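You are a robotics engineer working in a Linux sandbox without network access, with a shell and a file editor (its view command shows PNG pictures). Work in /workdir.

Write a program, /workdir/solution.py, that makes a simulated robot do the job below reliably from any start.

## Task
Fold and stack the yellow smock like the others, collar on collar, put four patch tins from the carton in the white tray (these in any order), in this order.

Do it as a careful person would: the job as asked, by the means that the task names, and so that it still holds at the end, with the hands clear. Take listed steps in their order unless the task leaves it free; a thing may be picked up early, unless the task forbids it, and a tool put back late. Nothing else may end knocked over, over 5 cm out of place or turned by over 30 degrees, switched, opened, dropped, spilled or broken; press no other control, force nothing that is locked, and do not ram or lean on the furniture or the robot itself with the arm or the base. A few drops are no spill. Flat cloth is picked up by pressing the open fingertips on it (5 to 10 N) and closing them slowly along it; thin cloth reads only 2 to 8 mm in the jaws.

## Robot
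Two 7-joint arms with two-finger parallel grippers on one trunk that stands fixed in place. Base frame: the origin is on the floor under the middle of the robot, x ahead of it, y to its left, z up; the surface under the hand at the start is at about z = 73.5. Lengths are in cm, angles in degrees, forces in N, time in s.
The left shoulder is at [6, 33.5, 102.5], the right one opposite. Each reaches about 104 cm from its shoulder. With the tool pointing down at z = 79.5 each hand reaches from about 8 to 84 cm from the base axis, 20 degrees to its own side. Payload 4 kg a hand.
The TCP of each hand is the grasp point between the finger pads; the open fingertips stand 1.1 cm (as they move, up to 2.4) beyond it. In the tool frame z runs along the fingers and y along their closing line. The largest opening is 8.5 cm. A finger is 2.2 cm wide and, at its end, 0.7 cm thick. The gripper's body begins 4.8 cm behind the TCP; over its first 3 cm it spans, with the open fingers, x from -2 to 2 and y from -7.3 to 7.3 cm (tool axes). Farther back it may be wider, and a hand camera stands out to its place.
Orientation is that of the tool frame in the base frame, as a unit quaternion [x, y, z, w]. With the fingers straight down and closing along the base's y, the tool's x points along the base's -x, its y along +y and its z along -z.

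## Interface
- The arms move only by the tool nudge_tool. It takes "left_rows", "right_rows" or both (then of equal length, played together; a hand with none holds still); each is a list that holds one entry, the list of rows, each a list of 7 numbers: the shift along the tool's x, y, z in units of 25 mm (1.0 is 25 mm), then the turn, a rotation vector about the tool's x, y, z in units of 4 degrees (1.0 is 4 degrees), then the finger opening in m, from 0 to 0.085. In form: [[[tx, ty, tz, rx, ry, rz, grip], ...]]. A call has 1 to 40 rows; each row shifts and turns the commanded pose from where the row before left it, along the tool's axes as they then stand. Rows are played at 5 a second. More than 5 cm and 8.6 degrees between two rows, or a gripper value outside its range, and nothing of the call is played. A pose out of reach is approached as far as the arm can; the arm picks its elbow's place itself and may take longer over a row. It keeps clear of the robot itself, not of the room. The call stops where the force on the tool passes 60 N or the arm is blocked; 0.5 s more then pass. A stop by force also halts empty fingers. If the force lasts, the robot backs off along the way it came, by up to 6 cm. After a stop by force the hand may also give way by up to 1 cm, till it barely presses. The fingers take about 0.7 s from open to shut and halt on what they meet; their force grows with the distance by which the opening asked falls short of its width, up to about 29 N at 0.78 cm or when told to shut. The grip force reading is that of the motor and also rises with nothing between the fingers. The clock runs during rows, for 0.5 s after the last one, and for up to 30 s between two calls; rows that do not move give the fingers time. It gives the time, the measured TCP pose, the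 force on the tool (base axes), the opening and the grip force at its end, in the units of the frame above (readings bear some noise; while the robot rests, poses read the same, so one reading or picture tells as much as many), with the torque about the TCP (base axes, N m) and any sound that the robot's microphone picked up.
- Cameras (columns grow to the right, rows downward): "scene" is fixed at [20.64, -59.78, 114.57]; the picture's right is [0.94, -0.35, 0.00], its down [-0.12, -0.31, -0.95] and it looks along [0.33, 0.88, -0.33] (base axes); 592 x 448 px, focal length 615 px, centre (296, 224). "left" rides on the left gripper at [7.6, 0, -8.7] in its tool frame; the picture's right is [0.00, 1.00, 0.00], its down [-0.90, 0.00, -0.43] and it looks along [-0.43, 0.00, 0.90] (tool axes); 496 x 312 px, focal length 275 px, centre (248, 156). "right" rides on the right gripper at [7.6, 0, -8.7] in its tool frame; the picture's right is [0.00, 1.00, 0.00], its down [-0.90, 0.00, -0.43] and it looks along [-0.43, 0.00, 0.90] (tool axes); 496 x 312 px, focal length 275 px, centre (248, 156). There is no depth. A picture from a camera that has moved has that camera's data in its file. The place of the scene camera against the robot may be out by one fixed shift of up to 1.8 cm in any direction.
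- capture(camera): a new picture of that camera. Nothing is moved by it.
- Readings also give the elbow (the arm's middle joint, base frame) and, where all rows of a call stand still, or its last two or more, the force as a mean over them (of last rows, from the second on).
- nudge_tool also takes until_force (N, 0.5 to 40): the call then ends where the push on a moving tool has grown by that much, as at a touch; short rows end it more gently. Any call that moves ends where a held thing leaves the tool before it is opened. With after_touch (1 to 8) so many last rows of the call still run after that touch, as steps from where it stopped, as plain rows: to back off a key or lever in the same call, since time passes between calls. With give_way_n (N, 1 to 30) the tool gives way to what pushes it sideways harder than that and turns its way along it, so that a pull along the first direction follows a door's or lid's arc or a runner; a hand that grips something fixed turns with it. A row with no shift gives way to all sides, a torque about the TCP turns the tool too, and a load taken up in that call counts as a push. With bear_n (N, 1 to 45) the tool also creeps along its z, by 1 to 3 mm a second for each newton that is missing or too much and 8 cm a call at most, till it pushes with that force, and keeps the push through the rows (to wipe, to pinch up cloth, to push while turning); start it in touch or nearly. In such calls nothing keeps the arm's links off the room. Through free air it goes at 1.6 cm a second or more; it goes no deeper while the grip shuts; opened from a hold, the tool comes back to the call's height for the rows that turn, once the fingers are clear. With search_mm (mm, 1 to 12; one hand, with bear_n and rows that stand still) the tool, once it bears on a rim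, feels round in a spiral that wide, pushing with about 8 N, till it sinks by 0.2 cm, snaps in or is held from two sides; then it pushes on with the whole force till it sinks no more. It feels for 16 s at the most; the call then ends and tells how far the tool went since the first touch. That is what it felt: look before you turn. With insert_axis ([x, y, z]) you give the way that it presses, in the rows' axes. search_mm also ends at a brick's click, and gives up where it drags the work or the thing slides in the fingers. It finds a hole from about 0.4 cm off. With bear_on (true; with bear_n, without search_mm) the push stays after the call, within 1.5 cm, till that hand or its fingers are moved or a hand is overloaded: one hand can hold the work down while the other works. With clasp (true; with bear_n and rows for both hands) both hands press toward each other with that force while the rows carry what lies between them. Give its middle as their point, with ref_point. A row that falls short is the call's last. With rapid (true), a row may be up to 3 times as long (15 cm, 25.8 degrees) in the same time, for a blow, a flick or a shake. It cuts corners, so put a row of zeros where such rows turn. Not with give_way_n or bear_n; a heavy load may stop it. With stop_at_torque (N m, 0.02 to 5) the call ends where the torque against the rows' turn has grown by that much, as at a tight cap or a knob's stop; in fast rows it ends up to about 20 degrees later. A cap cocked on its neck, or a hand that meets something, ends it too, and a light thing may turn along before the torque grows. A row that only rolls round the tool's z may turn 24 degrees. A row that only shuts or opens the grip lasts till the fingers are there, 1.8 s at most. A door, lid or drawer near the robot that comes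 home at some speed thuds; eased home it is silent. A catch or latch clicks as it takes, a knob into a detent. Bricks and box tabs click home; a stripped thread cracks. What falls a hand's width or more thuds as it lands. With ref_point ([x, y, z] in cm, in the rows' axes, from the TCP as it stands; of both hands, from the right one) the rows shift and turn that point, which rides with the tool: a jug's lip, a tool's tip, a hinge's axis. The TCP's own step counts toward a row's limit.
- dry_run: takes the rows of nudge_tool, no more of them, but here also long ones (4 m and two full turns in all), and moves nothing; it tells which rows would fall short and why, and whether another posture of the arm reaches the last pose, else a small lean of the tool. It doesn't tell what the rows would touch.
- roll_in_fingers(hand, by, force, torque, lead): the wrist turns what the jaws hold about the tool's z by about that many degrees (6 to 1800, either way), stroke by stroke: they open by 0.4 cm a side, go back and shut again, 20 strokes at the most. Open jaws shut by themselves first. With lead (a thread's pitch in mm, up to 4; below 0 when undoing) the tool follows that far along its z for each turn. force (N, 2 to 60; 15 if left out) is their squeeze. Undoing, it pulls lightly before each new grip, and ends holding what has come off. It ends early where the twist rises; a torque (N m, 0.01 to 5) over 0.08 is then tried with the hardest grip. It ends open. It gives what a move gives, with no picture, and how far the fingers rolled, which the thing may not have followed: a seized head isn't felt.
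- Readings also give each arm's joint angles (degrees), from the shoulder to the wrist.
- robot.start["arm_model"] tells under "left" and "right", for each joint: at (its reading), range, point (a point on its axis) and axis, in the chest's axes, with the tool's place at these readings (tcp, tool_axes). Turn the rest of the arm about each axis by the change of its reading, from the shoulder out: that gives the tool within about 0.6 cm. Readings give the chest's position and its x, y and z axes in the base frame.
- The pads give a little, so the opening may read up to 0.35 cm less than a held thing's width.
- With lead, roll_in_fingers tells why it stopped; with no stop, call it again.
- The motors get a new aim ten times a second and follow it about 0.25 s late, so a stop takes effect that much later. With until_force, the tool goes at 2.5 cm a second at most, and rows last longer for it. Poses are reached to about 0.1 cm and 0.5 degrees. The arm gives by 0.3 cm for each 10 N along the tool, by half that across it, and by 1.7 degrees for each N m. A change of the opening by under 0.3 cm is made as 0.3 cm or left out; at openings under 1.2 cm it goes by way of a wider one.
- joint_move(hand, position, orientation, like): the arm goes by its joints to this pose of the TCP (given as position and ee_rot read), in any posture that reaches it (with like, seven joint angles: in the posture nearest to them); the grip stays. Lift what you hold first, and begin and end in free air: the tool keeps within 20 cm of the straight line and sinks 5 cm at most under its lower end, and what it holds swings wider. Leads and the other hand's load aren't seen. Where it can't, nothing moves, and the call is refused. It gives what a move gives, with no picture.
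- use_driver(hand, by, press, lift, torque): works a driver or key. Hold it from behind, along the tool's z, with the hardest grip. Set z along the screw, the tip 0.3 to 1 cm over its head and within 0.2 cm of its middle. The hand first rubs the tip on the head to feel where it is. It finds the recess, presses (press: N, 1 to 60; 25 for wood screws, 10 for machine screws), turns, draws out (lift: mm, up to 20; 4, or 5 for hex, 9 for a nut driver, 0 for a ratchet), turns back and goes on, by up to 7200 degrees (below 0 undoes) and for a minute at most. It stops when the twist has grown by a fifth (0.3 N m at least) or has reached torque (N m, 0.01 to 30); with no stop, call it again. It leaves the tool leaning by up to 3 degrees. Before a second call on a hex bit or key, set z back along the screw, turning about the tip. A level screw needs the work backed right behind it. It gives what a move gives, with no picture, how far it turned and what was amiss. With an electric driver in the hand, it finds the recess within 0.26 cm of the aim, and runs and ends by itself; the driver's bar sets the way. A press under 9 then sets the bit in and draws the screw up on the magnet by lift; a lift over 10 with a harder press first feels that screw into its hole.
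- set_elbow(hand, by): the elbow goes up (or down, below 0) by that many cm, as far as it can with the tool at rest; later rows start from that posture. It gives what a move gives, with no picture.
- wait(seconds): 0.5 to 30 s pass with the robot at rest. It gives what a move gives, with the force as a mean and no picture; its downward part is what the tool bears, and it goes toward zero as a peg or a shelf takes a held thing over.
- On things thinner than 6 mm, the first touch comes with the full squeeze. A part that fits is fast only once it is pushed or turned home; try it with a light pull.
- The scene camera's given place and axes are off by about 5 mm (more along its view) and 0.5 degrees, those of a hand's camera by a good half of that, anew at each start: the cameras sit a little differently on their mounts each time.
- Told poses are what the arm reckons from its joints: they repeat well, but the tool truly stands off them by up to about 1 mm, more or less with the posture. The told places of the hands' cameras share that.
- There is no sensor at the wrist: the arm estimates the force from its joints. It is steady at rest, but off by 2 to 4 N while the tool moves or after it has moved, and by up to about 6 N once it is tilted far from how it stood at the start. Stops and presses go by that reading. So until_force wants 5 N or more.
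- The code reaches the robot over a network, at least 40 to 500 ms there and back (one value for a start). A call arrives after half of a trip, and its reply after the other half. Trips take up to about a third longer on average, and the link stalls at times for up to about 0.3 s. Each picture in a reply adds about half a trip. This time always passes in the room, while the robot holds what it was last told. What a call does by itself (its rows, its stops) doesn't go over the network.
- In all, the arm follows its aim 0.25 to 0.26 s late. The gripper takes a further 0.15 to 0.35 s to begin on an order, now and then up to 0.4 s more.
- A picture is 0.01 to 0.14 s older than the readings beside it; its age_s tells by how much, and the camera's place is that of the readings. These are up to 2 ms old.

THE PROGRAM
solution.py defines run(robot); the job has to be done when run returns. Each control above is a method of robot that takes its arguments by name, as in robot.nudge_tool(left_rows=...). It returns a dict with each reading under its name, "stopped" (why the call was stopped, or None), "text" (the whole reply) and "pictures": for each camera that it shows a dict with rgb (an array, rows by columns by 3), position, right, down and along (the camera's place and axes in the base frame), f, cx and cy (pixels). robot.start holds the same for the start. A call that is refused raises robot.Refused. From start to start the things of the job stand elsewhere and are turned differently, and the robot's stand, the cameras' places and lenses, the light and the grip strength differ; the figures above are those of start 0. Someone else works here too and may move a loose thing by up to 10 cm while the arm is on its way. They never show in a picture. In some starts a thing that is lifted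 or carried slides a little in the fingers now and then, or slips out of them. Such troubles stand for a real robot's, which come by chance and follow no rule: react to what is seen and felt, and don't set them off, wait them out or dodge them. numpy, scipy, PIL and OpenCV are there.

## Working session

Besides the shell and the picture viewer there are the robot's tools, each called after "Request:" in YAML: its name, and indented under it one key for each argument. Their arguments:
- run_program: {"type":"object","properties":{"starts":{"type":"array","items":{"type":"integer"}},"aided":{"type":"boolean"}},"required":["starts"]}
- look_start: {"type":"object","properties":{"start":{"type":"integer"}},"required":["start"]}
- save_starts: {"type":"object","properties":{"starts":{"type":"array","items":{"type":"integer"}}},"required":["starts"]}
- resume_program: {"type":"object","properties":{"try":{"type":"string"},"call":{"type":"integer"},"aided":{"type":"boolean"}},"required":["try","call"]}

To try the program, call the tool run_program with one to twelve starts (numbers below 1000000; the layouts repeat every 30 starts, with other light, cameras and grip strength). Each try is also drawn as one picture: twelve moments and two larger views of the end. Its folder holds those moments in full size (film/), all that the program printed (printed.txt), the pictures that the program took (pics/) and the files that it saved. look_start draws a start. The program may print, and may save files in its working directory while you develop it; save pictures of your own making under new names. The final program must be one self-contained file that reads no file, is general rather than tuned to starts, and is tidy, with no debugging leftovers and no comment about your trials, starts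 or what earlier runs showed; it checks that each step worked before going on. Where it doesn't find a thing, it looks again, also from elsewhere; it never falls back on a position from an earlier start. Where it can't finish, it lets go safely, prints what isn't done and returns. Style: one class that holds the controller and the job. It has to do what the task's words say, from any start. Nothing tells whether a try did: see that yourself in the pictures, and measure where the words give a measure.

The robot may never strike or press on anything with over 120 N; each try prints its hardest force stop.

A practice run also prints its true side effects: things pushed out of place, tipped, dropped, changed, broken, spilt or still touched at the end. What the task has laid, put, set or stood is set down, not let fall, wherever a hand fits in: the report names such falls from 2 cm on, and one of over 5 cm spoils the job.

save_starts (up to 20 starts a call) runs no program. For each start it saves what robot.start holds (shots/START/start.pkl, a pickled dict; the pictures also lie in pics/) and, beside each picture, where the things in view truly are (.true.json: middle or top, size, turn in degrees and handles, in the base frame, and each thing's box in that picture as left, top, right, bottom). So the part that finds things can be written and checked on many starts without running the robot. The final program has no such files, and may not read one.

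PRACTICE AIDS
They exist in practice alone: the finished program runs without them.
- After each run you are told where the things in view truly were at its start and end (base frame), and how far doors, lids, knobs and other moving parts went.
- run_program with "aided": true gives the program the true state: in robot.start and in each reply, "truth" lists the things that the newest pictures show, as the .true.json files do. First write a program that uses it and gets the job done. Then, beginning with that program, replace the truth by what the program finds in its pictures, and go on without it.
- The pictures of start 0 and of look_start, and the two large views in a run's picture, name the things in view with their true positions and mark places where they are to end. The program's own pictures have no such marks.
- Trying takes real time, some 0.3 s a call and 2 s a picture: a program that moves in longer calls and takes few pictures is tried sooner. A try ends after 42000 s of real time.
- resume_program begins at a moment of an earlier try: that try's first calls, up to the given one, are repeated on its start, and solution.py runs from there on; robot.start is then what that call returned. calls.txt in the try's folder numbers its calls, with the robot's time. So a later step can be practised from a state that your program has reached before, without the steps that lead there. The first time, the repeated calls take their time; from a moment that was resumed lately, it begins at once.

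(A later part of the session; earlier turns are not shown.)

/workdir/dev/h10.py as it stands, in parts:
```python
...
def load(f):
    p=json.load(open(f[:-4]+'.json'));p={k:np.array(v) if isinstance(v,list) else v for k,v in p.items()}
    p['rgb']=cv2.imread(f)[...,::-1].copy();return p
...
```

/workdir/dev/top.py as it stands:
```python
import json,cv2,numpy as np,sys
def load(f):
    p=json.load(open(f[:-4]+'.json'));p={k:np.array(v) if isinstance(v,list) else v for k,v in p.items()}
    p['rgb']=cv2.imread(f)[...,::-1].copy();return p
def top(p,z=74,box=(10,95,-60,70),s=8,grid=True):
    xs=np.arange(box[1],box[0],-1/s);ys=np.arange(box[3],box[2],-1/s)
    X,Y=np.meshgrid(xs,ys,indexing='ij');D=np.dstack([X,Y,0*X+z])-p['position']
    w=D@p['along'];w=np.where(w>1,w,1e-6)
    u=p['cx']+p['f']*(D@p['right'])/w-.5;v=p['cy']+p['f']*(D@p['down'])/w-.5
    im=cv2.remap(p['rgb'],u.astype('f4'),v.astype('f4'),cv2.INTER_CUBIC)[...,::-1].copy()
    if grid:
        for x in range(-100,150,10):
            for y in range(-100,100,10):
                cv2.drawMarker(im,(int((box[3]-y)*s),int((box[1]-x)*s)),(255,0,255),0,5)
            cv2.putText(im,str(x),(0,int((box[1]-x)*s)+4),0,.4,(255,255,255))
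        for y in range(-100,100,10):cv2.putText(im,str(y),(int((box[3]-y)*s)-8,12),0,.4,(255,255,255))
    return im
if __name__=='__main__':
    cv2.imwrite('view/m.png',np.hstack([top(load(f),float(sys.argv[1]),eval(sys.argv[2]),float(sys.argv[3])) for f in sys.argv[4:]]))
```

```bash
cd /workdir; sed -n 1,420p solution.py
```

```text
"""Fold the smock, stack it on its pile, then move four tins from the carton to the tray."""
import math
from collections import namedtuple

import cv2
import numpy as np
from scipy import ndimage
from scipy.optimize import least_squares, minimize
from scipy.spatial import cKDTree
from scipy.spatial.transform import Rotation as Rot

HANDS = ("left", "right")
SIDE = {"left": 1, "right": -1}
TABLE = 73.5
WIDE = 8.5
WRIST = 31.0
FLOOR = TABLE + 0.4
TINS, TIN_RADIUS, TIN_HEIGHT = 4, 2.5, 2.6
TRAY_INSIDE, TRAY_TOP = np.array([8.1, 7.1]), TABLE + 3
CARRY = 4.0

# The table is mapped from above on a grid of CELL cm.
CELL = 0.25
GRID = np.dstack(np.meshgrid(np.arange(12, 100, CELL), np.arange(-65, 85, CELL), indexing="ij"))

# How a tin can lie: the lid's tilt, the height of the tin's middle, how many headings to look for and how far
# to trust a match; then, for taking it, the fingertips' height, the hand's lean and the width between the jaws.
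Lie = namedtuple("Lie", "tilt middle headings trust tips lean width")
FLAT = Lie(0, 1.3, 1, 1.0, 0.6, 20, 2 * TIN_RADIUS)
STACKED = Lie(0, 3.9, 1, 0.9, 3.2, 20, 2 * TIN_RADIUS)
LEANING = Lie(45, 2.6, 10, 0.83, 1.3, 0, 2 * TIN_RADIUS)
EDGEWISE = Lie(90, 2.3, 18, 1.0, 3.0, 0, TIN_HEIGHT)
UPTURNED = Lie(180, 1.3, 1, 1.0, 0.6, -25, 2 * TIN_RADIUS)
Tin = namedtuple("Tin", "xy lie toward")

# Rings of points on a tin: radius, height over its middle, whether they face along its axis, and the area that
# each point stands for, which is negative where the lid's colour must not show.
CIRCLE = np.array([[math.cos(angle), math.sin(angle), 0] for angle in np.radians(range(0, 360, 12))])
RINGS = [(1.0, 1.3, 1, 0.22), (1.8, 1.3, 1, 0.2), (2.3, 1.3, 1, 0.25), (3.1, 1.0, 1, -0.15),
         (2.5, 1.05, 0, 0.22), (2.5, 0.65, 0, 0.22), (2.5, -0.2, 0, -0.15)]
POINTS = np.vstack([CIRCLE * radius + [0, 0, height] for radius, height, _, _ in RINGS])
NORMALS = np.vstack([CIRCLE * (1 - axial) + [0, 0, axial] for _, _, axial, _ in RINGS])
AREAS = np.repeat([area for *_, area in RINGS], len(CIRCLE))


class Failure(Exception):
    """A step could not be done."""


def unit(angle):
    return np.array([math.cos(math.radians(angle)), math.sin(math.radians(angle))])


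def heading(vector):
    return math.degrees(math.atan2(vector[1], vector[0]))


def wrap(angle):
    return (angle + 180) % 360 - 180


def lean(angle, toward):
    """The rotation that swings downward fingertips by an angle toward a heading."""
    return Rot.from_rotvec(np.r_[unit(toward - 90), 0] * math.radians(angle))


def tool(yaw, angle=0.0, toward=0.0):
    """Fingers down, closing across the heading yaw, and leaning if asked."""
    return lean(angle, toward) * Rot.from_euler("z", yaw, degrees=True) * Rot.from_quat([0, 1, 0, 0])


def tip_length(opening):
    """How far the fingertips stand beyond the TCP."""
    return math.sqrt(32.66 - (opening / 2 - 0.55) ** 2) - 3.29


def tips_at(xy, z, rot, opening=0.6):
    """TCP position that has the fingertips over xy with their lowest corner at z."""
    axes = rot.as_matrix()
    corner = abs(axes[2, 0]) * 1.1 + abs(axes[2, 1]) * (opening / 2 + 0.7)
    return np.array([xy[0], xy[1], z + corner]) - axes[:, 2] * tip_length(opening)


class Frame:
    """A place and heading on the table: u runs along the heading, v to its left."""

    def __init__(self, origin, angle):
        self.origin, self.angle = np.array(origin, float), float(angle)
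        self.axes = np.array([unit(angle), unit(angle + 90)])

    def world(self, uv):
        return self.origin + np.asarray(uv) @ self.axes

    def local(self, xy):
        return (np.asarray(xy) - self.origin) @ self.axes.T


class Job:
    def __init__(self, robot):
        self.robot = robot
        self.state = robot.start
        self.model = robot.start["arm_model"]
        self.chest = np.array(robot.start["chest position"])
        self.grip = {hand: WIDE for hand in HANDS}
        self.pile = None

    # ---------------------------------------------------------------- arms

    def position(self, hand):
        return np.array(self.state[hand + "_position"])

    def rotation(self, hand):
        return Rot.from_quat(self.state[hand + "_ee_rot"])

    def tips(self, hand):
        """Where the shut fingertips would be, as pose() takes them."""
        return self.position(hand) - tips_at([0, 0], 0, self.rotation(hand))

    def forward(self, hand, joints):
        """TCP, tool axes, and a point and the axis of each joint, at these joint angles."""
        model = self.model[hand]
        turn, shift, points, axes = np.eye(3), self.chest.copy(), [], []
        steps = Rot.from_rotvec(np.array(model["axis"]) * np.radians(joints - model["at"])[:, None]).as_matrix()
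        for point, axis, step in zip(np.array(model["point"]), np.array(model["axis"]), steps):
            points.append(turn @ point + shift)
            axes.append(turn @ axis)
            shift, turn = shift + turn @ (point - step @ point), turn @ step
        return turn @ model["tcp"] + shift, turn @ np.array(model["tool_axes"]).T, np.array(points), np.array(axes)

    def posture(self, hand, position, rot, swing=0.0):
        """Joint angles for a pose, the elbow up and swung outward by swing."""
        low, high = np.array(self.model[hand]["range"]).T + [[3], [-3]]
        bearing = heading(position[:2] - self.model[hand]["point"][1][:2])
        roll = wrap(SIDE[hand] * (bearing - heading(rot.apply([1, 0, 0]))))
        joints = np.array([-SIDE[hand] * bearing - swing, 35, -1.5 * swing, 80, 0, 60, np.clip(roll, -165, 165)])
        ease = np.array([0.05, 1, 1, 1, 1, 1, 1])
        for _ in range(80):
            tcp, axes, points, spins = self.forward(hand, joints)
            miss = np.r_[position - tcp, 30 * (rot * Rot.from_matrix(axes).inv()).as_rotvec()]
            if np.abs(miss).max() < 0.03:
                break
            slope = np.vstack([np.cross(spins, tcp - points).T, 30 * spins.T]) * ease
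            change = ease * np.degrees(slope.T @ np.linalg.solve(slope @ slope.T + 4 * np.eye(6), miss))
            joints = np.clip(joints + change * min(1, 15 / np.abs(change).max()), low, high)
        return joints

    def pose(self, hand, tips, rot, toward=None):
        """The pose that has the shut fingertips at a place, leaning further only as the arm's reach needs."""
        shoulder = self.chest + self.model[hand]["point"][1]
        toward = heading(tips - shoulder) if toward is None else toward
        for angle in sorted(range(-55, 56), key=abs):
            leaning = lean(angle, toward) * rot
            position = tips_at(tips, tips[2], leaning)
            if 29 <= np.linalg.norm(position - leaning.apply([0, 0, WRIST]) - shoulder) <= 71:
                return position, leaning
        raise Failure("a place is out of the %s hand's reach" % hand)

    def jump(self, hand, position, rot, swing=0.0):
        """Go to a pose by the joints, which also settles the arm's posture."""
        position = np.array(position, float)
        for tried in (swing, swing + 20, swing - 20):
            try:
                self.state = self.robot.joint_move(hand=hand, position=position.tolist(), orientation=rot.as_quat().tolist(),
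                                                   like=self.posture(hand, position, rot, tried).tolist())
            except self.robot.Refused:
                continue
            if np.linalg.norm(self.position(hand) - position) < 1.5:
                return
        if not self.move({hand: [(position, rot)]}):
            raise Failure("the %s hand cannot get to its place" % hand)

    def go(self, hand, position, rot):
        """Go through free air to a pose: straight where the wrist need not turn far, else by the joints."""
        if (rot * self.rotation(hand).inv()).magnitude() > 2 or not self.move({hand: [(position, rot)]}):
            self.jump(hand, position, rot)

    def rise(self, by):
        """Lift both hands, then open them wide."""
        self.move({hand: [self.pose(hand, self.tips(hand) + [0, 0, by], self.rotation(hand)), (None, None, WIDE)]
                   for hand in HANDS})

    def rows(self, ways, step, turn):
        """Rows that take the hands together through waypoints (position, rotation, opening; None keeps)."""
        now = {hand: (self.position(hand), self.rotation(hand), self.grip[hand]) for hand in ways}
        rows = {hand: [] for hand in ways}
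        for goals in zip(*ways.values()):
            legs, count = {}, 1
            for hand, goal in zip(ways, goals):
                (p0, r0, _), goal = now[hand], tuple(goal) + (None,) * (3 - len(goal))
                now[hand] = p1, r1, opening = tuple(old if new is None else new for old, new in zip(now[hand], goal))
                legs[hand] = shift, spin, _, _ = np.subtract(p1, p0), (r0.inv() * r1).as_rotvec(), r0, opening
                count = max(count, math.ceil(np.linalg.norm(shift) / step - 0.01),
                            math.ceil(math.degrees(np.linalg.norm(spin)) / turn))
            for hand, (shift, spin, r0, opening) in legs.items():
                for i in range(count):
                    along = (r0 * Rot.from_rotvec(spin * i / count)).inv().apply(shift / count)
                    rows[hand].append(np.r_[along / 2.5, np.degrees(spin) / count / 4, opening / 100].tolist())
        return rows

    def move(self, ways, step=4.5, turn=8.0, **options):
        """Play waypoints; tells whether the hands got to the last one."""
        rows = self.rows(ways, step, turn)
        for first in range(0, len(next(iter(rows.values()))), 40):
            part = {hand + "_rows": [rows[hand][first:first + 40]] for hand in rows}
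            self.state = self.robot.nudge_tool(**part, **options)
            for hand in rows:
                self.grip[hand] = round(part[hand + "_rows"][0][-1][6] * 100, 3)
            if self.state["stopped"] or "out of reach" in self.state["text"]:
                return False
        return True

    # ---------------------------------------------------------------- seeing

    def picture(self, camera):
        return self.robot.capture(camera=camera)["pictures"][camera]

    @staticmethod
    def balanced(picture):
        """The picture's colours with the grey table made neutral."""
        rgb = cv2.GaussianBlur(picture["rgb"].astype(np.float32), (0, 0), 0.7) + 3
        plain = (rgb.min(2) > 0.7 * rgb.max(2)) & (rgb.max(2) > 55)
        if plain.mean() < 0.02:
            return rgb
        return rgb / np.median((rgb / rgb.mean(2, keepdims=True))[plain], axis=0)

    @staticmethod
    def unhidden(picture):
        """The part of a hand camera's picture that the open fingers leave free."""
        free = np.ones(picture["rgb"].shape[:2], np.float32)
        finger = np.array([[-0.325, 0.15], [-0.43, 0.15], [-0.58, 0.24], [-0.75, 0.42], [-1, 0.48], [-1, 0.7],
                           [-0.43, 0.7], [-0.325, 0.33]])
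        for side in (1, -1):
            corners = finger * [side, 1] * picture["f"] + [picture["cx"], picture["cy"]]
            cv2.fillPoly(free, [corners.round().astype(np.int32)], 0)
        return free

    @staticmethod
    def pixels(picture, points):
        """Columns and rows at which a picture shows these points."""
        rays = points - picture["position"]
        depth = np.maximum(rays @ picture["along"], 1e-3)
        return [(picture[middle] - 0.5 + picture["f"] * (rays @ picture[axis]) / depth).astype(np.float32)
                for middle, axis in (("cx", "right"), ("cy", "down"))]

    def top_view(self, pictures, z):
        """Colours of the plane at height z on the grid, each cell from the picture that sees it most steeply."""
        colours, best = np.ones(GRID.shape[:2] + (3,), np.float32), np.zeros(GRID.shape[:2])
        plane = np.insert(GRID, 2, z, axis=2)
        for picture in pictures:
            cols, rows = self.pixels(picture, plane)
            seen = cv2.remap(self.unhidden(picture), cols, rows, cv2.INTER_LINEAR) > 0.99
            steep = seen * (picture["position"][2] - z) / np.linalg.norm(plane - picture["position"], axis=2)
            better = steep > best
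            colours[better] = cv2.remap(self.balanced(picture), cols, rows, cv2.INTER_LINEAR)[better]
            best = np.maximum(best, steep)
        return colours, best > 0

    @staticmethod
    def yellow(colours):
        red, green, blue = np.moveaxis(colours, -1, 0)
        return (green - blue > 0.25 * red) & (green - blue > 0.55 * (red - blue)) & (red > 0.9 * green)

    def cloths(self, pictures, z):
        """Masks of the yellow cloths that are wholly in sight on the plane at z, largest first."""
        colours, seen = self.top_view(pictures, z)
        mask = ndimage.binary_fill_holes(ndimage.binary_closing(self.yellow(colours), iterations=2))
        labels, count = ndimage.label(ndimage.binary_opening(mask, iterations=2))
        parts = [part for part in (labels == i for i in range(1, count + 1)) if part.sum() * CELL ** 2 > 150]
        whole = [part for part in parts if seen[ndimage.binary_dilation(part, iterations=2) & ~part].mean() > 0.96]
        return sorted(whole, key=np.sum, reverse=True)

    @staticmethod
    def outline(mask):
        contours, _ = cv2.findContours(mask.astype(np.uint8), cv2.RETR_EXTERNAL, cv2.CHAIN_APPROX_NONE)
        cols, rows = max(contours, key=len)[:, 0].T
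        return ndimage.gaussian_filter1d(GRID[rows, cols], 1.5, axis=0, mode="wrap")

    def mirror_frame(self, mask, angles):
        """The cloth's axis of symmetry, sought among these headings."""
        edge, middle = self.outline(mask), GRID[mask].mean(0)
        tree = cKDTree(edge)

        def frame(fit):
            return Frame(middle + unit(fit[0] + 90) * fit[1], fit[0])

        def gaps(fit):
            return tree.query(frame(fit).world(frame(fit).local(edge[::2]) * [1, -1]))[0]

        first = min(angles, key=lambda angle: gaps([angle, 0]).mean())
        return frame(least_squares(gaps, [first, 0], loss="soft_l1", f_scale=0.4, diff_step=None, x_scale=[2, 1]).x)

    @staticmethod
    def span(points, axis, low, high):
        """Typical least and greatest coordinate along axis, over a band of the other coordinate."""
        bands = [points[np.abs(points[:, 1 - axis] - at) < 0.3, axis] for at in np.linspace(low, high, 12)]
        bands = [band for band in bands if len(band)]
        if not bands:
            raise Failure("the cloth is not where it should be")
        return np.median([band.min() for band in bands]), np.median([band.max() for band in bands])

    def logo(self, picture, near, z):
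        """Direction in which the camera sees the middle of the dark oval nearest to a place, or None."""
        rgb = self.balanced(picture)
        cloth = self.yellow(rgb)
        inside = ndimage.binary_fill_holes(ndimage.binary_closing(cloth, iterations=3))
        red = rgb[..., 0]
        ink = inside & (red < 0.85 * cv2.medianBlur(np.clip(red, 0, 255).astype(np.uint8), 21))
        ovals = ndimage.binary_opening(ndimage.binary_fill_holes(ndimage.binary_dilation(ink)), iterations=6)
        labels, count = ndimage.label(ovals)
        found = []
        for i in range(1, count + 1):
            rays = self.rays(picture, *np.nonzero(labels == i))
            spots = picture["position"][:2] + rays[:, :2] * (z - picture["position"][2]) / rays[:, 2:]
            area = cv2.contourArea(cv2.convexHull(spots.astype(np.float32)))
            if 30 < area < 140:
                found.append(cv2.fitEllipse(cv2.convexHull(spots.astype(np.float32)))[0])
        found = [spot for spot in found if np.linalg.norm(np.subtract(spot, near)) < 12]
        return np.r_[found[0], z] - picture["position"] if len(found) == 1 else None

    @staticmethod
    def rays(picture, rows, cols):
        return (picture["along"] + np.outer(cols + 0.5 - picture["cx"], picture["right"]) / picture["f"]
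                + np.outer(rows + 0.5 - picture["cy"], picture["down"]) / picture["f"])

    def teal(self, picture):
        """1 where a picture shows a tin's teal lid, -1 where it shows something else, 0 behind the fingers."""
        red, green, blue = np.moveaxis(self.balanced(picture), -1, 0)
        teal = np.clip((green / red - 1.03) / 0.12, 0, 1) * (green > 0.85 * blue) * (picture["rgb"].max(2) < 215)
        teal[ndimage.binary_erosion(ndimage.binary_fill_holes(teal > 0.3))] = 1
        return (2 * teal - 1) * self.unhidden(picture)

    def lid_match(self, views, middles, tilt, toward):
        """For tins at these middles, the area of lid that the views bear out, less the area that they deny."""
        axes, match = lean(-tilt, toward).as_matrix(), 0
        for picture, teal in views:
            sights = picture["position"] - middles
            facing = np.maximum(sights @ axes @ NORMALS.T, 0) / np.linalg.norm(sights, axis=1, keepdims=True)
            shown = cv2.remap(teal, *self.pixels(picture, middles[:, None] + POINTS @ axes.T), cv2.INTER_LINEAR)
            match = match + (facing * np.where(AREAS > 0, shown, np.maximum(shown, 0))) @ AREAS
        return match

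    def fit_lid(self, views, spots, lie):
        """How well the best tin that lies in this way, near one of the spots, matches the views; and that tin."""
        middles, headings = np.insert(spots, 2, FLOOR + lie.middle, axis=1), np.arange(0, 360, 360 / lie.headings)
        matches = np.array([self.lid_match(views, middles, lie.tilt, toward) for toward in headings])
        turn, index = np.unravel_index(matches.argmax(), matches.shape)
        first = np.r_[middles[index], headings[turn]]
        best = minimize(lambda fit: (fit[2] - first[2]) ** 2 - self.lid_match(views, fit[None, :3], lie.tilt, fit[3])[0],
                        first, method="Nelder-Mead",
                        options={"initial_simplex": first + np.eye(5, 4) * [0.3, 0.3, 0.3, 8], "xatol": 0.3, "fatol": 0.01})
        return -best.fun * lie.trust, Tin(best.x[:2], lie, best.x[3])

    def find_lids(self, pictures, lies):
        """The tins whose lids show, the clearest first; each one found is blanked out of the views."""
        views, tins = [(picture, self.teal(picture)) for picture in pictures], []
        plane = np.insert(GRID[::2, ::2], 2, FLOOR + TIN_HEIGHT, axis=2)
        while len(tins) < TINS:
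            lids = sum(cv2.remap(teal, *self.pixels(picture, plane), cv2.INTER_LINEAR) > 0.5 for picture, teal in views)
            spots = plane[ndimage.binary_dilation(lids, iterations=3), :2]
            match, tin = max((self.fit_lid(views, spots, lie) for lie in lies if len(spots)),
                             key=lambda fit: fit[0], default=(0, None))
            if match < 2:
                break
            tins.append(tin)
            hull = lean(-tin.lie.tilt, tin.toward).apply(np.vstack([CIRCLE * 2.9 + [0, 0, z] for z in (-1.5, 1.7)]))
            for picture, teal in views:
                corners = np.column_stack(self.pixels(picture, hull + np.r_[tin.xy, FLOOR + tin.lie.middle]))
                cv2.fillConvexPoly(teal, cv2.convexHull(corners.round().astype(np.int32)), 0)
        return tins

    def find_upturned(self, pictures, tins):
        """A further tin that lies on its lid, found by the round edge of its bare bottom; as a list of one or none."""
        total, count = 0, 0.7
        for picture in pictures:
            colours, seen = self.top_view([picture], FLOOR + TIN_HEIGHT - 0.2)
            slope = np.dstack(np.gradient(cv2.GaussianBlur(np.log(colours.sum(2)), (0, 0), 0.7)))
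            slope /= np.linalg.norm(slope, axis=2, keepdims=True) + 0.015
            roundness = np.mean([ndimage.shift(np.abs(slope @ [x, y]) - np.abs(slope @ [-y, x]),
                                               np.array([x, y]) * -2.45 / CELL, order=1) for x, y, _ in CIRCLE], axis=0)
            seen = ndimage.binary_erosion(seen & ~ndimage.binary_fill_holes(self.yellow(colours)), iterations=11)
            total, count = total + ndimage.maximum_filter(roundness, 3) * seen, count + seen
        for tin in tins:
            total[np.linalg.norm(GRID - tin.xy, axis=2) < 4] = 0
        match = total / count
        return [Tin(GRID[match == match.max()].mean(0), UPTURNED, 0)] if match.max() > 0.33 else []

    def find_tins(self, pictures):
        tins = self.find_lids(pictures, (FLAT, STACKED, LEANING, EDGEWISE))
        return tins + self.find_upturned(pictures, tins) if len(tins) < TINS else tins

    def find_tray(self, pictures):
        """The frame of the tray, found by its rim, which is whiter than the table on all four sides; or None."""
        colours, seen = self.top_view(pictures, TRAY_TOP)
        light = np.log(np.where(seen, colours[..., 2], np.nan))
        widened = cv2.dilate(light, np.ones((3, 3)))
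        along = np.linspace(-0.8, 0.8, 12)
        sides = np.array([np.roll(np.c_[np.full(12, sign), along], axis, 1) for axis in (0, 1) for sign in (1, -1)])
        rim = sides * (TRAY_INSIDE + 0.2)

        def score(middles, angle, rough=False):
            def level(image, points):
                cells = (middles[:, None, None] + points @ Frame([0, 0], angle).axes - GRID[0, 0]) / CELL
                return ndimage.map_coordinates(image, np.moveaxis(cells, -1, 0), order=1, cval=np.nan)

            steps = level(widened if rough else light, rim) - level(light, rim + np.trunc(sides) * (0.9 + rough * CELL))
            count = np.isfinite(steps).sum(2)
            contrast = np.nansum(np.clip(steps, -0.5, 0.5), 2) / np.where(count > 4, count, np.inf)
            return (contrast.min(1) + contrast.mean(1)) / 2

        middles = GRID[::3, ::3][seen[::3, ::3]]
        scores = np.array([score(middles, angle, rough=True) for angle in range(0, 180, 5)])
        fits = []
        for turn, index in zip(*np.unravel_index(np.argsort(-scores.ravel())[:6], scores.shape)):
            first = np.r_[middles[index], 5 * turn]
            fits.append(minimize(lambda fit: -score(fit[None, :2], fit[2])[0], first, method="Nelder-Mead",
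                                 options={"initial_simplex": first + np.eye(4, 3, -1) * [0.3, 0.3, 2]}))
        best = min(fits, key=lambda fit: fit.fun)
        return Frame(best.x[:2], best.x[2]) if best.fun < -0.2 else None

    def look(self, hand, x, y, z=110.0):
```

```bash
cd /workdir; sed -n 420,922p solution.py
```

```text
    def look(self, hand, x, y, z=110.0):
        """A picture from straight above a place."""
        self.go(hand, *self.pose(hand, np.array([x, y, z - 2.4]), tool(180, np.interp(x, [40, 60], [5, 22]))))
        return self.picture(hand)

    def looks(self, hand, rounds):
        """Look from one round of places after another, giving all the pictures so far after each."""
        pictures = []
        for places in rounds:
            places = sorted(places, key=lambda place: np.linalg.norm(self.position(hand)[:2] - place[:2]))
            pictures += [self.look(hand, *place) for place in places]
            yield pictures

    def search(self, what, find, hand, rounds):
        """Look on till the pictures show the thing."""
        for pictures in self.looks(hand, rounds):
            found = find(pictures)
            if found is not None:
                return found
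        raise Failure("%s is not in sight" % what)

    def see_smock(self, y, least):
        """The mask of the smock on the table, which covers at least that area, looked for at y first."""
        def find(pictures):
            return next((mask for mask in self.cloths(pictures, TABLE + 0.7) if mask.sum() * CELL ** 2 > least
                         and not (self.pile and np.linalg.norm(GRID[mask].mean(0) - self.pile.world([12, 0])) < 18)), None)

        return self.search("the smock", find, "right", [[(40, across), (60, across)] for across in (y, -32, 2)])

    def see_pile(self, near, z, offsets):
        """The mask of the garment that lies at height z near a place, looked at from the offsets given."""
        def find(pictures):
            return next((mask for mask in self.cloths(pictures, z) if np.linalg.norm(GRID[mask].mean(0) - near) < 18), None)

        rounds = [[(near[0] + dx, near[1] + dy, 113) for dx, dy in places]
                  for places in (offsets, [(0, 12), (0, -12)], [(14, 0)])]
        return self.search("the pile", find, "left", rounds)

    def measure_smock(self, y):
        """Learn the outline of the smock as it lies open; its frame runs from the hem's middle to the collar."""
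        self.mask = self.see_smock(y, 1200)
        frame = self.mirror_frame(self.mask, range(0, 180, 2))
        cells = frame.local(GRID[self.mask])
        if cells[np.abs(cells[:, 1]) > 0.9 * cells[:, 1].max(), 0].mean() < 0:
            frame, cells = Frame(frame.origin, wrap(frame.angle + 180)), -cells
        self.smock = Frame(frame.world([self.span(cells, 0, -12, 12)[0], 0]), frame.angle)
        self.body = self.smock.local(GRID[self.mask])
        self.shape = self.smock.local(self.outline(self.mask))
        self.length = self.body[:, 0].max()
        self.sleeve, self.hem = self.body[:, 1].max(), self.span(self.body, 1, 2, 8)[1]

    def track_smock(self, guess):
        """Look at the smock again and fit the part of its outline that is still unfolded."""
        self.rise(8)
        self.go("left", np.r_[self.pile.world([16, 0]), 113], tool(180, 5))
        middle = guess.world([self.length / 2, 0])
        self.mask = self.see_smock(middle[1], 750)
        tree = cKDTree(self.outline(self.mask))
        fits = [least_squares(lambda fit: tree.query(Frame(fit[:2], fit[2]).world(self.shape))[0],
                              np.r_[origin + guess.axes[1] * off, guess.angle], loss="soft_l1", f_scale=0.3)
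                for origin in (guess.origin, guess.origin + GRID[self.mask].mean(0) - middle) for off in (-4, 0, 4)]
        best = min(fits, key=lambda fit: fit.cost)
        if best.fun.mean() > 1.5:
            raise Failure("the smock lies rumpled")
        self.smock = Frame(best.x[:2], wrap(best.x[2]))

    def smock_unmoved(self):
        """Whether the hands, hovering over the smock, see its edges where they were."""
        colours, seen = self.top_view([self.picture(hand) for hand in HANDS], TABLE + 0.9)
        depth = ndimage.distance_transform_edt(self.mask) + ndimage.distance_transform_edt(~self.mask)
        beside_edges = seen & (np.abs(depth * CELL - 1.6) < 0.3)
        return (self.yellow(colours) == self.mask)[beside_edges].mean() > 0.88

    def measure_pile(self, near):
        """The top garment of the pile; its frame runs from the middle of its fold to the collar."""
        mask = self.see_pile(near, self.pile_top - 0.5, [(4, -2)])
        middle, _, angle = cv2.minAreaRect(GRID[mask].astype(np.float32))

        def fullness(frame):
            along, across = frame.local(GRID[mask]).T
            return (along > along.max() - 2).sum() / np.ptp(across)

        frame = min((Frame(middle, angle + quarter) for quarter in (0, 90, 180, 270)), key=fullness)
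        cells = frame.local(GRID[mask])
        fold, (right, left) = self.span(cells, 0, -8, 8)[0], self.span(cells, 1, -8, 6)
        self.pile = Frame(frame.world([fold, (left + right) / 2]), wrap(frame.angle))
        self.pile_size = np.array([cells[:, 0].max() - fold, left - right]) + CELL

    def find_pile(self):
        """Find the pile, take its height from sights of the badge on top, and measure it."""
        def find_cloth(pictures):
            cloth = ndimage.binary_fill_holes(self.yellow(self.top_view(pictures, TABLE + 0.6)[0]))
            depth = ndimage.distance_transform_edt(cloth & ~ndimage.binary_dilation(self.mask, iterations=12)) * CELL
            return GRID[depth > depth.max() - 1.5].mean(0) if depth.max() > 7 else None

        def find_badge(pictures):
            sights = [(picture["position"], self.logo(picture, (x, y), TABLE + 6)) for picture in pictures]
            sights = [(eye, np.eye(3) - np.outer(ray, ray) / (ray @ ray)) for eye, ray in sights if ray is not None]
            if len(sights) < 2:
                return None
            return np.linalg.solve(sum(across for _, across in sights), sum(across @ eye for eye, across in sights))

        x, y = self.search("the pile", find_cloth, "left", [[(42, 36, 112)], [(42, 18), (42, 54)], [(60, 36)]])
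        rounds = [[(x + 5, y + 9), (x + 5, y - 11)], [(x - 4, y - 1)], [(x + 14, y - 1)], [(x - 2, y + 19), (x - 2, y - 21)]]
        *middle, self.pile_top = self.search("the badge on the pile", find_badge, "left", rounds)
        self.measure_pile(np.array(middle))

    def survey(self):
        """Bring both arms into their working posture, then find and measure the smock and its pile."""
        self.move({hand: [(np.r_[self.position(hand)[:2], 108],)] for hand in HANDS})
        self.jump("left", (42, 36, 112), tool(180, 5))
        self.jump("right", (40, -12, 110), tool(180, 5))
        self.measure_smock(-12)
        y = self.smock.world([self.length / 2, 0])[1]
        if abs(y + 12) > 3:
            self.measure_smock(y)
        self.find_pile()

    # ---------------------------------------------------------------- cloth

    def holds_cloth(self):
        return all(self.state[hand + "_opening"] > 0.08 for hand in HANDS)

    def pinch(self, spots, rots, surface, opening, force, swing=0.0):
        """Press the open fingertips of both hands on the cloth and close them along it; tells whether both hold it."""
        def above(height):
            return {hand: [(tips_at(spots[hand], surface + height, rots[hand], opening), rots[hand], opening)]
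                    for hand in HANDS}

        for hand, elbow in (("right", swing), ("left", 0.0)):
            self.jump(hand, *self.pose(hand, np.r_[spots[hand], TABLE + 14], rots[hand]), elbow)
        if not self.smock_unmoved() or not self.move(above(1.3)):
            return False
        self.move(above(-0.6), step=0.5, until_force=5)
        self.move({hand: [(None, None, opening / 2), (None, None, 0)] for hand in HANDS}, bear_n=force)
        if not self.holds_cloth():
            self.release(np.zeros(2), opening)
        return self.grip["left"] == 0

    def carry(self, rots, stations, step=2.5):
        """Take the held cloth through stations: (turn since the pinch, each hand's fingertips)."""
        while stations:
            ways = {hand: [self.pose(hand, tips[hand], Rot.from_euler("z", turn, degrees=True) * rots[hand])
                           for turn, tips in stations] for hand in HANDS}
            if self.move(ways, step=step):
                return
            if self.state["stopped"]:
                raise Failure("a hand was stopped while it held the smock")
            gaps = [sum(np.linalg.norm(self.tips(hand) - tips[hand]) for hand in HANDS) for _, tips in stations]
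            stations = stations[np.argmin(gaps) + 1:]

    def release(self, away, opening=3.0, rise=4.0):
        self.move({hand: [(None, None, opening), self.pose(hand, self.tips(hand) + np.r_[away, rise], self.rotation(hand))]
                   for hand in HANDS})

    def line(self, at_hem, at_top):
        """Where the hands take a line along the smock: the left one at the hem, the right one at the top."""
        return np.array([[2.5, at_hem], [self.span(self.body, 0, at_top - 0.5, at_top + 0.5)[1] - 2.8, at_top]])

    def station(self, frame, ends, across, heights):
        """The hands over the ends of a line, moved across it, as if the smock lay in that frame."""
        places = frame.world(ends + np.outer(np.broadcast_to(across, 2), unit(heading(ends[1] - ends[0]) + 90)))
        return frame.angle - self.smock.angle, dict(zip(HANDS, np.c_[places, TABLE + np.broadcast_to(heights, 2)]))

    def draw(self, ends, lift, lay):
        """Pinch the ends of a line, lift and lay them through stations, and let go; tells whether they were held."""
        spots = dict(zip(HANDS, self.smock.world(ends)))
        far = max(HANDS, key=lambda hand: spots[hand][0])
        ahead = heading(spots[far] - self.smock.world(ends.mean(0)))
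        rots = {"left": tool(180 + self.smock.angle), "right": tool(180 + ahead)}
        rots[far] = lean(15, ahead) * rots[far]
        rots = {hand: self.pose(hand, np.r_[spots[hand], TABLE], rots[hand], ahead)[1] for hand in HANDS}
        rightmost = min(tips["right"][1] for _, tips in lift + lay)
        if not self.pinch(spots, rots, TABLE + 0.2, 4.0, 7, float(np.clip(-2 * (rightmost + 6), 0, 32))):
            return False
        self.carry(rots, [self.station(self.smock, ends, -np.sign(ends[0, 1]), 3)] + lift, 3)
        self.carry(rots, lay)
        self.release(2 * unit(heading(lay[-1][1]["left"] - lay[-2][1]["left"])))
        return True

    def turn_round(self):
        """Lift the whole smock by one side, turn it till its collar points ahead, and draw it down on the table.

        The hem is taken at its side seam, where front and back hang together. The end of that side's sleeve comes
        to lie under the smock.
        """
        start, ends = self.smock, self.line(2.2 - self.hem, -0.7 * self.hem)
        middle, hang = ends.mean(0), self.sleeve - ends[1, 1]
        right = start.world([self.length / 2, 0])[1] - 21.5
        near, far = np.array([[27, max(right - 2, -35)], [68, max(right, -41)]])
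        goal = Frame([0, 0], heading(far - near) - heading(ends[1] - ends[0]))
        goal = Frame(near - goal.world(ends[0]), goal.angle)
        first, last = np.array([[45, start.world(middle + [0, 12])[1]], [45, min(goal.world(middle)[1] + hang + 2, 6)]])
        lift = []
        for part in np.linspace(0, 1, 9):
            turned = Frame([0, 0], start.angle + (goal.angle - start.angle) % 360 * part)
            lift.append(self.station(Frame(first + (last - first) * part - turned.world(middle), turned.angle), ends, 0, hang + 2))
        held = self.draw(ends, lift, [self.station(goal, ends, part * (hang + 2), 0.9 + part * (hang - 2)) for part in (1, 0.5, 0)])
        if held:
            self.shape = self.shape[(self.shape[:, 1] > ends[1, 1] + 2) | (self.shape[:, 0] < self.length / 2)]
        self.track_smock(goal if held else start)

    def fold_side(self, side, v, drags):
        """Lift the crease at v till the side hangs from it, then draw it down outward so that the side goes under.

        drags tells how far outward each hand ends. Tells whether the smock was picked up.
        """
        ends = self.line(side * (v + 0.25), side * (v - 0.25))
        sleeve, hem, pulls = self.sleeve - v, self.hem - v, np.maximum(drags, 2.5)
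        lifted, *lay = (self.station(self.smock, ends, side * outward, heights) for outward, heights in (
            (-sleeve - 7, [hem + 4.5, sleeve + 1.5]), (drags - pulls + 4 - sleeve, [hem + 1.5, sleeve - 3]),
            (drags - pulls / 2 - 4, [5.5, 8]), (drags - 2, [2.6, 3.3]), (drags, 0.9)))
        held = self.draw(ends, [lifted], lay)
        self.track_smock(Frame(self.smock.world([0, held * side * (drags.mean() + 1)]), self.smock.angle))
        return held

    def tuck(self, side, v, drags):
        """Fold one side under at v, again if it shows or bulges; gives its edge at the hem and the shoulder."""
        self.shape = self.shape[side * self.shape[:, 1] < v - 2]
        for leeway in (0, 0.5, 1.5):
            laid = self.fold_side(side, v, drags)
            cells = self.smock.local(GRID[self.mask]) * [1, side]
            edges = np.array([self.span(cells, 1, u, u + 8)[1] for u in range(2, 35, 8)])
            if laid and (edges - v - leeway < [3.5, 2.5, 1.7, 1.5, 1.5]).all():
                return edges[[0, -1]]
            drags = np.minimum(drags, 2) if laid else drags
        raise Failure("a side of the smock does not stay folded")

    def fold(self):
        """Fold both sides under, to a strip a little narrower than the pile, as its ends widen when it hangs.

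        The second fold rolls the first one outward, by half its drag and at the shoulder by 2 cm more. So the
        first is made deeper, and the drags of the second bring its edge to where it belongs.
        """
        self.survey()
        for _ in range(3):
            if abs(self.smock.angle) > 90:
                self.turn_round()
        if abs(self.smock.angle) > 90:
            raise Failure("the smock cannot be turned round")
        half = (self.pile_size[1] - 1.4) / 2
        edges = self.tuck(1, half - 2.0, np.full(2, 6.5))
        drags = 2 * (half + np.array([0.2, -0.4]) - edges - [0.3, 2.0])
        self.tuck(-1, half + 0.1, np.clip(drags, [0, -2], [5, 3]))

    def lay_on_pile(self):
        """Lift the strip by its middle, so that it hangs in half, and draw it down onto the pile.

        Tells whether it was picked up.
        """
        pile, cells = self.pile, self.smock.local(GRID[self.mask])
        hem, chest = (np.array([u + 4, np.mean(self.span(cells, 1, u, u + 8))]) for u in (3, 30))
        frame = Frame(self.smock.world(hem - (chest - hem) * hem[0] / (chest - hem)[0]), self.smock.angle + heading(chest - hem))
        u = self.length - self.pile_size[0] - 0.5
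        right, left = self.span(frame.local(GRID[self.mask]), 1, u - 4, u + 4)
        across = {"left": left - 4, "right": right + 4}
        spots = {hand: frame.world([u, across[hand]]) for hand in HANDS}
        rots = {"left": tool(frame.angle - 90, 12, frame.angle - 90), "right": tool(frame.angle - 90, 18, frame.angle + 90)}
        rots = {hand: self.pose(hand, np.r_[spots[hand], TABLE], rots[hand], frame.angle - 90)[1] for hand in HANDS}
        ridge, slack = WIDE / 2 - 0.3, 2.5
        hang = u - ridge

        def lifted(height):
            return 0, {hand: np.r_[spots[hand], height] for hand in HANDS}

        def over(along, height, nearer=0.0):
            return pile.angle - frame.angle, {hand: np.r_[pile.world([along, across[hand] - SIDE[hand] * nearer / 2]),
                                                          self.pile_top + height] for hand in HANDS}

        if not self.pinch(spots, rots, TABLE + 0.6, WIDE, 10):
            return False
        self.carry(rots, [lifted(TABLE + 8)], 3.3)
        if not self.holds_cloth():
            self.carry(rots, [lifted(TABLE + 1.5)])
            self.release(np.zeros(2), 6.0)
            return False
        self.carry(rots, [lifted(self.pile_top + hang), over(37, hang + 0.5, slack), over(32, hang - 2, slack)], 3.3)
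        if not self.holds_cloth():
            raise Failure("the smock slipped out of a hand")
        self.carry(rots, [over(24, hang - 3, slack), over(16, hang - 6, slack), over(ridge + 6, 9.5, slack)])
        self.carry(rots, [over(ridge + 2, 4.5), over(ridge - 0.2, 2.2)])
        self.release(-pile.axes[0] * 1.5, 4.0, 6.0)
        return True

    def stack(self):
        """Fold the strip in half onto the pile, and see how its edges lie on the pile's."""
        for _ in range(3):
            self.measure_pile(self.pile.world([12, 0]))
            if self.lay_on_pile():
                break
            self.track_smock(self.smock)
        else:
            raise Failure("the folded smock cannot be picked up")
        self.rise(8)
        self.go("right", np.array([38, -48, 105]), tool(180, 5))
        cells = self.pile.local(GRID[self.see_pile(self.pile.world([12, 0]), self.pile_top + 2.3, [(5, 11), (5, -11)])])
        length, width = self.pile_size
        offs = np.r_[cells.min(0), cells.max(0)] - [0, -width / 2, length, width / 2]
        off = np.abs(np.r_[offs, offs[2:] - offs[:2]]).max()
        if off > 8:
            raise Failure("the smock does not lie on the pile")
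        if off > 3.5:
            print("The smock is on the pile, but not neatly: it is %.1f cm out." % off)

    # ---------------------------------------------------------------- tins

    @staticmethod
    def beyond_wall(points, tray):
        """How far points lie outside the middle of the tray's wall; negative inside."""
        return (np.abs(tray.local(points)) - TRAY_INSIDE - 0.2).max(-1)

    def room(self, middle, yaw, opening, others, tray):
        """The least gap that the fingers around a tin keep from other tins and, on its side, from the tray's walls."""
        corners = Frame(middle, yaw).world([[u, side * (opening / 2 + out)] for u in (-1.7, 0, 1.1)
                                            for side in (1, -1) for out in (0, 1.1)])
        walls = (np.sign(self.beyond_wall(middle, tray)) * self.beyond_wall(corners, tray)).min() - 0.2
        return min([walls] + [np.linalg.norm(corners - other, axis=1).min() - TIN_RADIUS for other in others])

    def bearing(self, place):
        """The heading from the left shoulder to a place."""
        return heading(place - self.model["left"]["point"][1][:2])

    def free_place(self, tray, others, margin):
        """Where in the tray the held tin goes, and the hand's heading there.

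        It goes as far into a corner as leaves the margin; the far corners come first, so that no tin is carried
        over another.
        """
        def gap(spot):
            return min([-self.beyond_wall(spot, tray) - 0.2 - TIN_RADIUS]
                       + [np.linalg.norm(spot - other) - 2 * TIN_RADIUS for other in others])

        def merit(choice):
            return (min(gap(choice[0]), self.room(*choice, 5.6, others, tray), margin) * 10
                    + np.abs(tray.local(choice[0])).prod() ** 0.5 + np.linalg.norm(choice[0] - start) / 15)

        start, yaws = self.position("left")[:2], self.bearing(tray.origin) + np.arange(-50, 51, 10)
        spots = [tray.world([u, v]) for u in np.arange(-4.8, 4.9, 0.3) for v in np.arange(-3.9, 4, 0.3)]
        choices = [(spot, yaw) for spot in spots if gap(spot) > 0.3 for yaw in yaws]
        if not choices:
            raise Failure("there is no room in the tray")
        return max(choices, key=merit)

    @staticmethod
    def over_tin(place, rot, height):
        """The hand's pose around a tin at a place, with the fingertips that high over the tray's floor."""
        return tips_at(place - 0.6 * rot.apply([0, 0, 1])[:2], FLOOR + height, rot, 2 * TIN_RADIUS), rot

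    def holds_tin(self):
        return self.grip["left"] < 2 * TIN_RADIUS and 0.2 < self.state["left_opening"] - self.grip["left"] < 1.4

    def nearest_turn(self, tin, offset):
        """The heading at an offset from a tin's axis, or its opposite, whichever points away from the shoulder."""
        outward = self.bearing(tin.xy)
        return outward + (tin.toward + offset - outward + 90) % 180 - 90

    def look_at_face(self, tin):
        """A slanting picture of a tipped tin, which shows whether its lid or its bottom faces the robot."""
        axis = self.nearest_turn(tin, 0)
        rot = tool(180 + self.nearest_turn(tin, 90), 15, axis)
        self.go("left", *self.pose("left", np.r_[tin.xy - 16 * unit(axis), 91], rot))
        return self.picture("left")

    def see_tins(self, places):
        """The tins and the tray, looked for at these places first, then all around till none is missing."""
        first = [(min(x, 65), y, 104) for i, (x, y) in enumerate(places)
                 if all(abs(y - earlier[1]) > 12 for earlier in places[:i])]
        rounds = [first, [(60, 58, 108), (66, 20, 108)], [(78, 50, 104), (78, 20, 104), (52, 0, 108), (48, 66, 108)]]
        for pictures in self.looks("left", rounds):
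            tins, tray = self.find_tins(pictures), self.find_tray(pictures)
            if tray and len(tins) == TINS:
                break
        if not tray:
            raise Failure("the tray is not in sight")
        faces = [self.look_at_face(tin) for tin in tins if tin.lie.tilt]
        return self.find_tins(pictures + faces) if faces else tins, tray

    def take_tin(self, tin, others, tray):
        """Pick up a tin and lift it just clear of the rims; tells whether it is held."""
        xy, lie, opening = tin.xy, tin.lie, 7.0
        outward = self.bearing(xy)
        if lie in (LEANING, EDGEWISE):
            yaw = self.nearest_turn(tin, 90 * (lie == EDGEWISE))
        else:
            yaw = max(outward + np.arange(-90, 91, 5),
                      key=lambda yaw: min(self.room(xy, yaw, opening, others, tray), 2.0) - abs(yaw - outward) / 200)
        if self.room(xy, yaw, opening, others, tray) < 0.3 or lie == EDGEWISE:
            opening = 6.1
        clear = self.room(xy, yaw, opening, [], tray) > 0
        rot = self.pose("left", np.r_[xy, FLOOR + 11], tool(180 + yaw, lie.lean, yaw))[1]
        self.go("left", *self.over_tin(xy, rot, 11))
        if lie == FLAT:
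            close = [lid.xy for lid in self.find_lids([self.picture("left")], [FLAT]) if np.linalg.norm(lid.xy - xy) < 1.5]
            if not close:
                return False
            xy = close[0]
        self.move({"left": [(*self.over_tin(xy, rot, lie.tips + CARRY), opening)]})
        # Jaws that stay too wide have a rim in them too; a higher grip passes over the carton's.
        for height, spare in ((lie.tips, 0.15), (lie.tips + 0.5, 0.6 if clear else 0.15)):
            goal = self.over_tin(xy, rot, height)
            self.move({"left": [goal]}, step=0.8, until_force=8)
            if self.position("left")[2] > goal[0][2] + 0.7:
                break
            self.move({"left": [(None, None, lie.width - 0.7)] * 2})
            if -0.4 < self.state["left_opening"] - lie.width < spare:
                break
            self.move({"left": [(None, None, opening)]})
        self.move({"left": [self.over_tin(xy, rot, height + CARRY)]}, step=2.5)
        return self.holds_tin()

    def let_go(self):
        self.move({"left": [(None, None, self.state["left_opening"] + 0.7)] * 2})

    def put_tin(self, tray, others, margin):
        """Carry the held tin low over the table and set it down in the tray, unless something is in its way there."""
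        place, yaw = self.free_place(tray, others, margin)
        rot, height = tool(180 + yaw, FLAT.lean, yaw), FLAT.tips + CARRY
        self.move({"left": [self.over_tin(place, rot, height)]}, step=2.5)
        if self.holds_tin():
            goal = self.over_tin(place, rot, FLAT.tips - 0.1)
            self.move({"left": [goal]}, step=0.6, until_force=6)
            if self.position("left")[2] < goal[0][2] + 1.4:
                self.let_go()
            else:
                self.move({"left": [self.over_tin(place, rot, height)]}, step=2.5)

    def set_aside(self, tin, others):
        """Set the held tin down on the table that the smock has left free, tipped so that it settles toward lid up."""
        place = max((self.pile.world([12, 0]) + offset for offset in ([15, -34], [25, -38], [15, -44])),
                    key=lambda spot: min([9] + [np.linalg.norm(spot - other) for other in others]))
        outward, lid_side = self.bearing(place), np.sign(self.rotation("left").apply([0, 1, 0])[:2] @ unit(tin.toward))
        level = tool(180 + outward, max(tin.lie.lean, 0), outward)
        tipped = {EDGEWISE: tool(170 + 90 * lid_side, 45, -10), UPTURNED: tool(170, 65, -10)}.get(tin.lie, level)
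        self.move({"left": [self.over_tin(place, level, tin.lie.tips + CARRY + 0.5), self.over_tin(place, tipped, 4.5)]},
                  step=2.5)
        if self.holds_tin():
            self.move({"left": [self.over_tin(self.tips("left")[:2], self.rotation("left"), 0)]}, step=0.4, until_force=5)
            self.let_go()
            self.move({"left": [(self.position("left") - self.rotation("left").apply([0, 0, 5]),)]}, step=1.0)

    def move_tin(self, tin, others, tray, margin):
        """Bring a tin into the tray or, if it lies askew or finds no room, aside; tells whether it went as planned."""
        level = tin.lie.tilt == 0 and abs(self.beyond_wall(tin.xy, tray)) > 2
        taken = self.take_tin(tin, others, tray)
        if taken and level:
            self.put_tin(tray, others, margin)
        left_over = self.holds_tin()
        if left_over:
            self.set_aside(tin, others)
        self.move({"left": [(self.position("left") + [0, 0, 16],), (None, None, WIDE)]}, step=2.5)
        if left_over:
            self.jump("left", np.r_[self.position("left")[:2], 104], tool(180, 20))
        return taken and not (level and left_over)

    def fill_tray(self):
        """Move tins till four are seen lid up in the tray: any that have fallen askew first, then the nearest."""
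        places, troubles = [(65, 50), (65, 25)], []

        def tries(tin):
            return sum(np.linalg.norm(tin.xy - xy) < 2 for xy in troubles)

        for moves_left in range(5 * TINS, -1, -1):
            tins, tray = self.see_tins(places)
            waiting = [tin for tin in tins if tin.lie != FLAT or self.beyond_wall(tin.xy, tray) > -2]
            tin = min(waiting, default=None, key=lambda tin: (
                tries(tin) // 2, tin.lie == FLAT, -tin.lie.middle, np.linalg.norm(tin.xy - tray.origin)))
            if tin is None or tries(tin) > 3 or not moves_left:
                break
            if not self.move_tin(tin, [other.xy for other in tins if other is not tin], tray, 0.7 + 0.2 * len(troubles)):
                troubles.append(tin.xy)
            places = [tray.origin] + [tin.xy for tin in waiting] + [self.tips("left")[:2]]
        if len(tins) < TINS:
            raise Failure("a tin is not in sight")
        if any(self.beyond_wall(tin.xy, tray) > -1 for tin in waiting):
            raise Failure("a tin cannot be brought into the tray")
        if waiting:
            print("Four tins are in the tray, but not all of them lie flat.")

    # ---------------------------------------------------------------- the job

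    def withdraw(self):
        """Set down whatever the hands still hold, and lift them clear."""
        holding = [hand for hand in HANDS if self.state[hand + "_opening"] > self.grip[hand] + 0.08 and self.grip[hand] < 5]
        if holding:
            self.move({hand: [(tips_at(self.tips(hand), TABLE + 1, self.rotation(hand)),)] for hand in holding}, until_force=8)
            self.move({hand: [(None, None, 5.7)] * 2 for hand in holding})
        for hand in HANDS:
            self.move({hand: [(np.r_[self.position(hand)[:2], max(self.position(hand)[2], 100)],)]})

    def run(self):
        steps = [("folding the smock", self.fold), ("stacking it on the pile", self.stack),
                 ("putting four tins in the tray", self.fill_tray)]
        try:
            while steps:
                steps[0][1]()
                steps.pop(0)
        except (Failure, self.robot.Refused) as reason:
            print("Stopped because %s. Not done: %s." % (reason, ", ".join(name for name, _ in steps)))
        self.withdraw()


def run(robot):
    Job(robot).run()
```

```bash
cd /workdir; cat dev/t_turn.py; ls shots | head -50; python3 - <<'E'
import json,glob
for s in range(30):
    fs=glob.glob(f'shots/{s}/pics/*scene*.true.json')
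    if not fs: continue
    d=json.load(open(fs[0]))
    if s==24: print(json.dumps(d)[:1500])
E
```

```text
from fake import *
import main as S,glob,json,cv2
from top import load
j0=S.Job.__new__(S.Job);j0.see_smock=lambda y,l:j0.cloths([load(f) for f in sorted(glob.glob('/workdir/runs/023_start249/pics/*_right.png'))[1:3]],74.2)[0];j0.measure_smock(0)
def box(x):return S.Frame(x['centre'][:2],x['yaw']).world(np.array([[1,1],[1,-1],[-1,-1],[-1,1]])*x['size'][:2]/2).astype('f4')
for n in (3,4,5,6,8,9,11,14,19,21,22,23,24,27,28,29):
    T={x['name']:x for f in glob.glob(f'/workdir/shots/{n}/**/*.true.json',recursive=True) for x in json.load(open(f))['things']}
    r=Fake(n);r.Refused=KeyError;j=S.Job(r);j.__dict__.update({k:getattr(j0,k) for k in('body','shape','length','sleeve','hem')})
    x=T['yellow rain smock'];c=np.array(x['own_corners'])[:,:2];o=(c[0]+c[1])/2;j.smock=S.Frame(o,S.heading(x['neck'][:2]-o))
    j.jump("left",(42,36,112),S.tool(180,5));j.jump("right",(40,-12,110),S.tool(180,5))
    j.smock_unmoved=j.holds_cloth=lambda:True
    def track(g):
        j.rise(8);j.go("left",np.array([42,30,113.]),S.tool(180,5));j.look("right",40,-20);j.look("right",60,-20);j.smock=g
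    j.track_smock=track
    r.tag='turn';j.turn_round();g=j.smock;P=g.world(j0.shape[j0.shape[:,1]>-13])
    d={k[:6]:round(min(-cv2.pointPolygonTest(box(T[k]),tuple(map(float,p)),True) for p in P),1) for k in('carton','smock tub','brown work board') if k in T}
    r.tag='f1';j.fold_side(1,8.35,np.full(2,6.5));r.tag='f2';j.fold_side(-1,10.45,np.array([3,0.]))
    print(n,g.origin.round(),round(g.angle),d,len(r.notes),r.notes[:1],r.notes[-1:])
0
1
10
11
12
13
14
15
16
17
18
19
2
20
21
22
23
24
25
26
27
28
29
3
4
5
6
7
8
9
{"time_s": 0.0, "things": [{"name": "yellow rain smock", "centre": [54.2, -2.0, 73.9], "corners": [[80.7, 14.7, 74.7], [42.7, 25.6, 74.5], [40.9, -28.7, 74.5], [79.4, -21.0, 74.2]], "top_z": 75.6, "own_corners": [[79.4, -21.0, 74.2], [80.7, 14.7, 74.7], [42.7, 25.6, 74.5], [40.9, -28.7, 74.5]], "lies_open": 1.0, "neck": [31.8, -1.2, 73.7], "box": [94, 283, 592, 448]}, {"name": "patch tin", "centre": [75.1, 34.6, 75.2], "size": [5.0, 5.0, 2.6], "yaw": 155.0, "tilt": 0, "foot_top_z": [73.9, 76.5], "box": [463, 256, 496, 281]}, {"name": "white tray", "top": [70.3, 59.2, 73.9], "size": [16.2, 14.2], "yaw": -93.0}, {"name": "patch tin", "centre": [75.9, 26.3, 75.2], "size": [5.0, 5.0, 2.6], "yaw": -159.0, "tilt": 0, "foot_top_z": [73.9, 76.5], "box": [477, 273, 515, 301]}, {"name": "patch tin", "centre": [67.1, 25.4, 75.2], "size": [5.0, 5.0, 2.6], "yaw": -136.0, "tilt": 0, "foot_top_z": [73.9, 76.5], "box": [417, 273, 453, 301]}, {"name": "patch tin", "centre": [66.4, 33.8, 75.2], "size": [5.0, 5.0, 2.6], "yaw": 178.0, "tilt": 0, "foot_top_z": [73.9, 76.5], "box": [407, 256, 440, 280]}, {"name": "folded rain smock", "centre": [42.3, 41.0, 79.6], "size": [22.9, 25.7, 2.0], "yaw": -95.0, "tilt": 0, "foot_top_z": [78.6, 80.6], "box": [188, 205, 353, 250]}, {"name":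 "folded rain smock", "centre": [43.1, 41.6, 77.5], "size": [22.9, 25.7, 2.0], "yaw": -95.0, "tilt": 0, "foot_top_z": [76.3, 78.8], "box": [190, 225, 353, 262]}, {"name": "folded rain smock", "centre": [42.0, 41.0, 75.6], 
```

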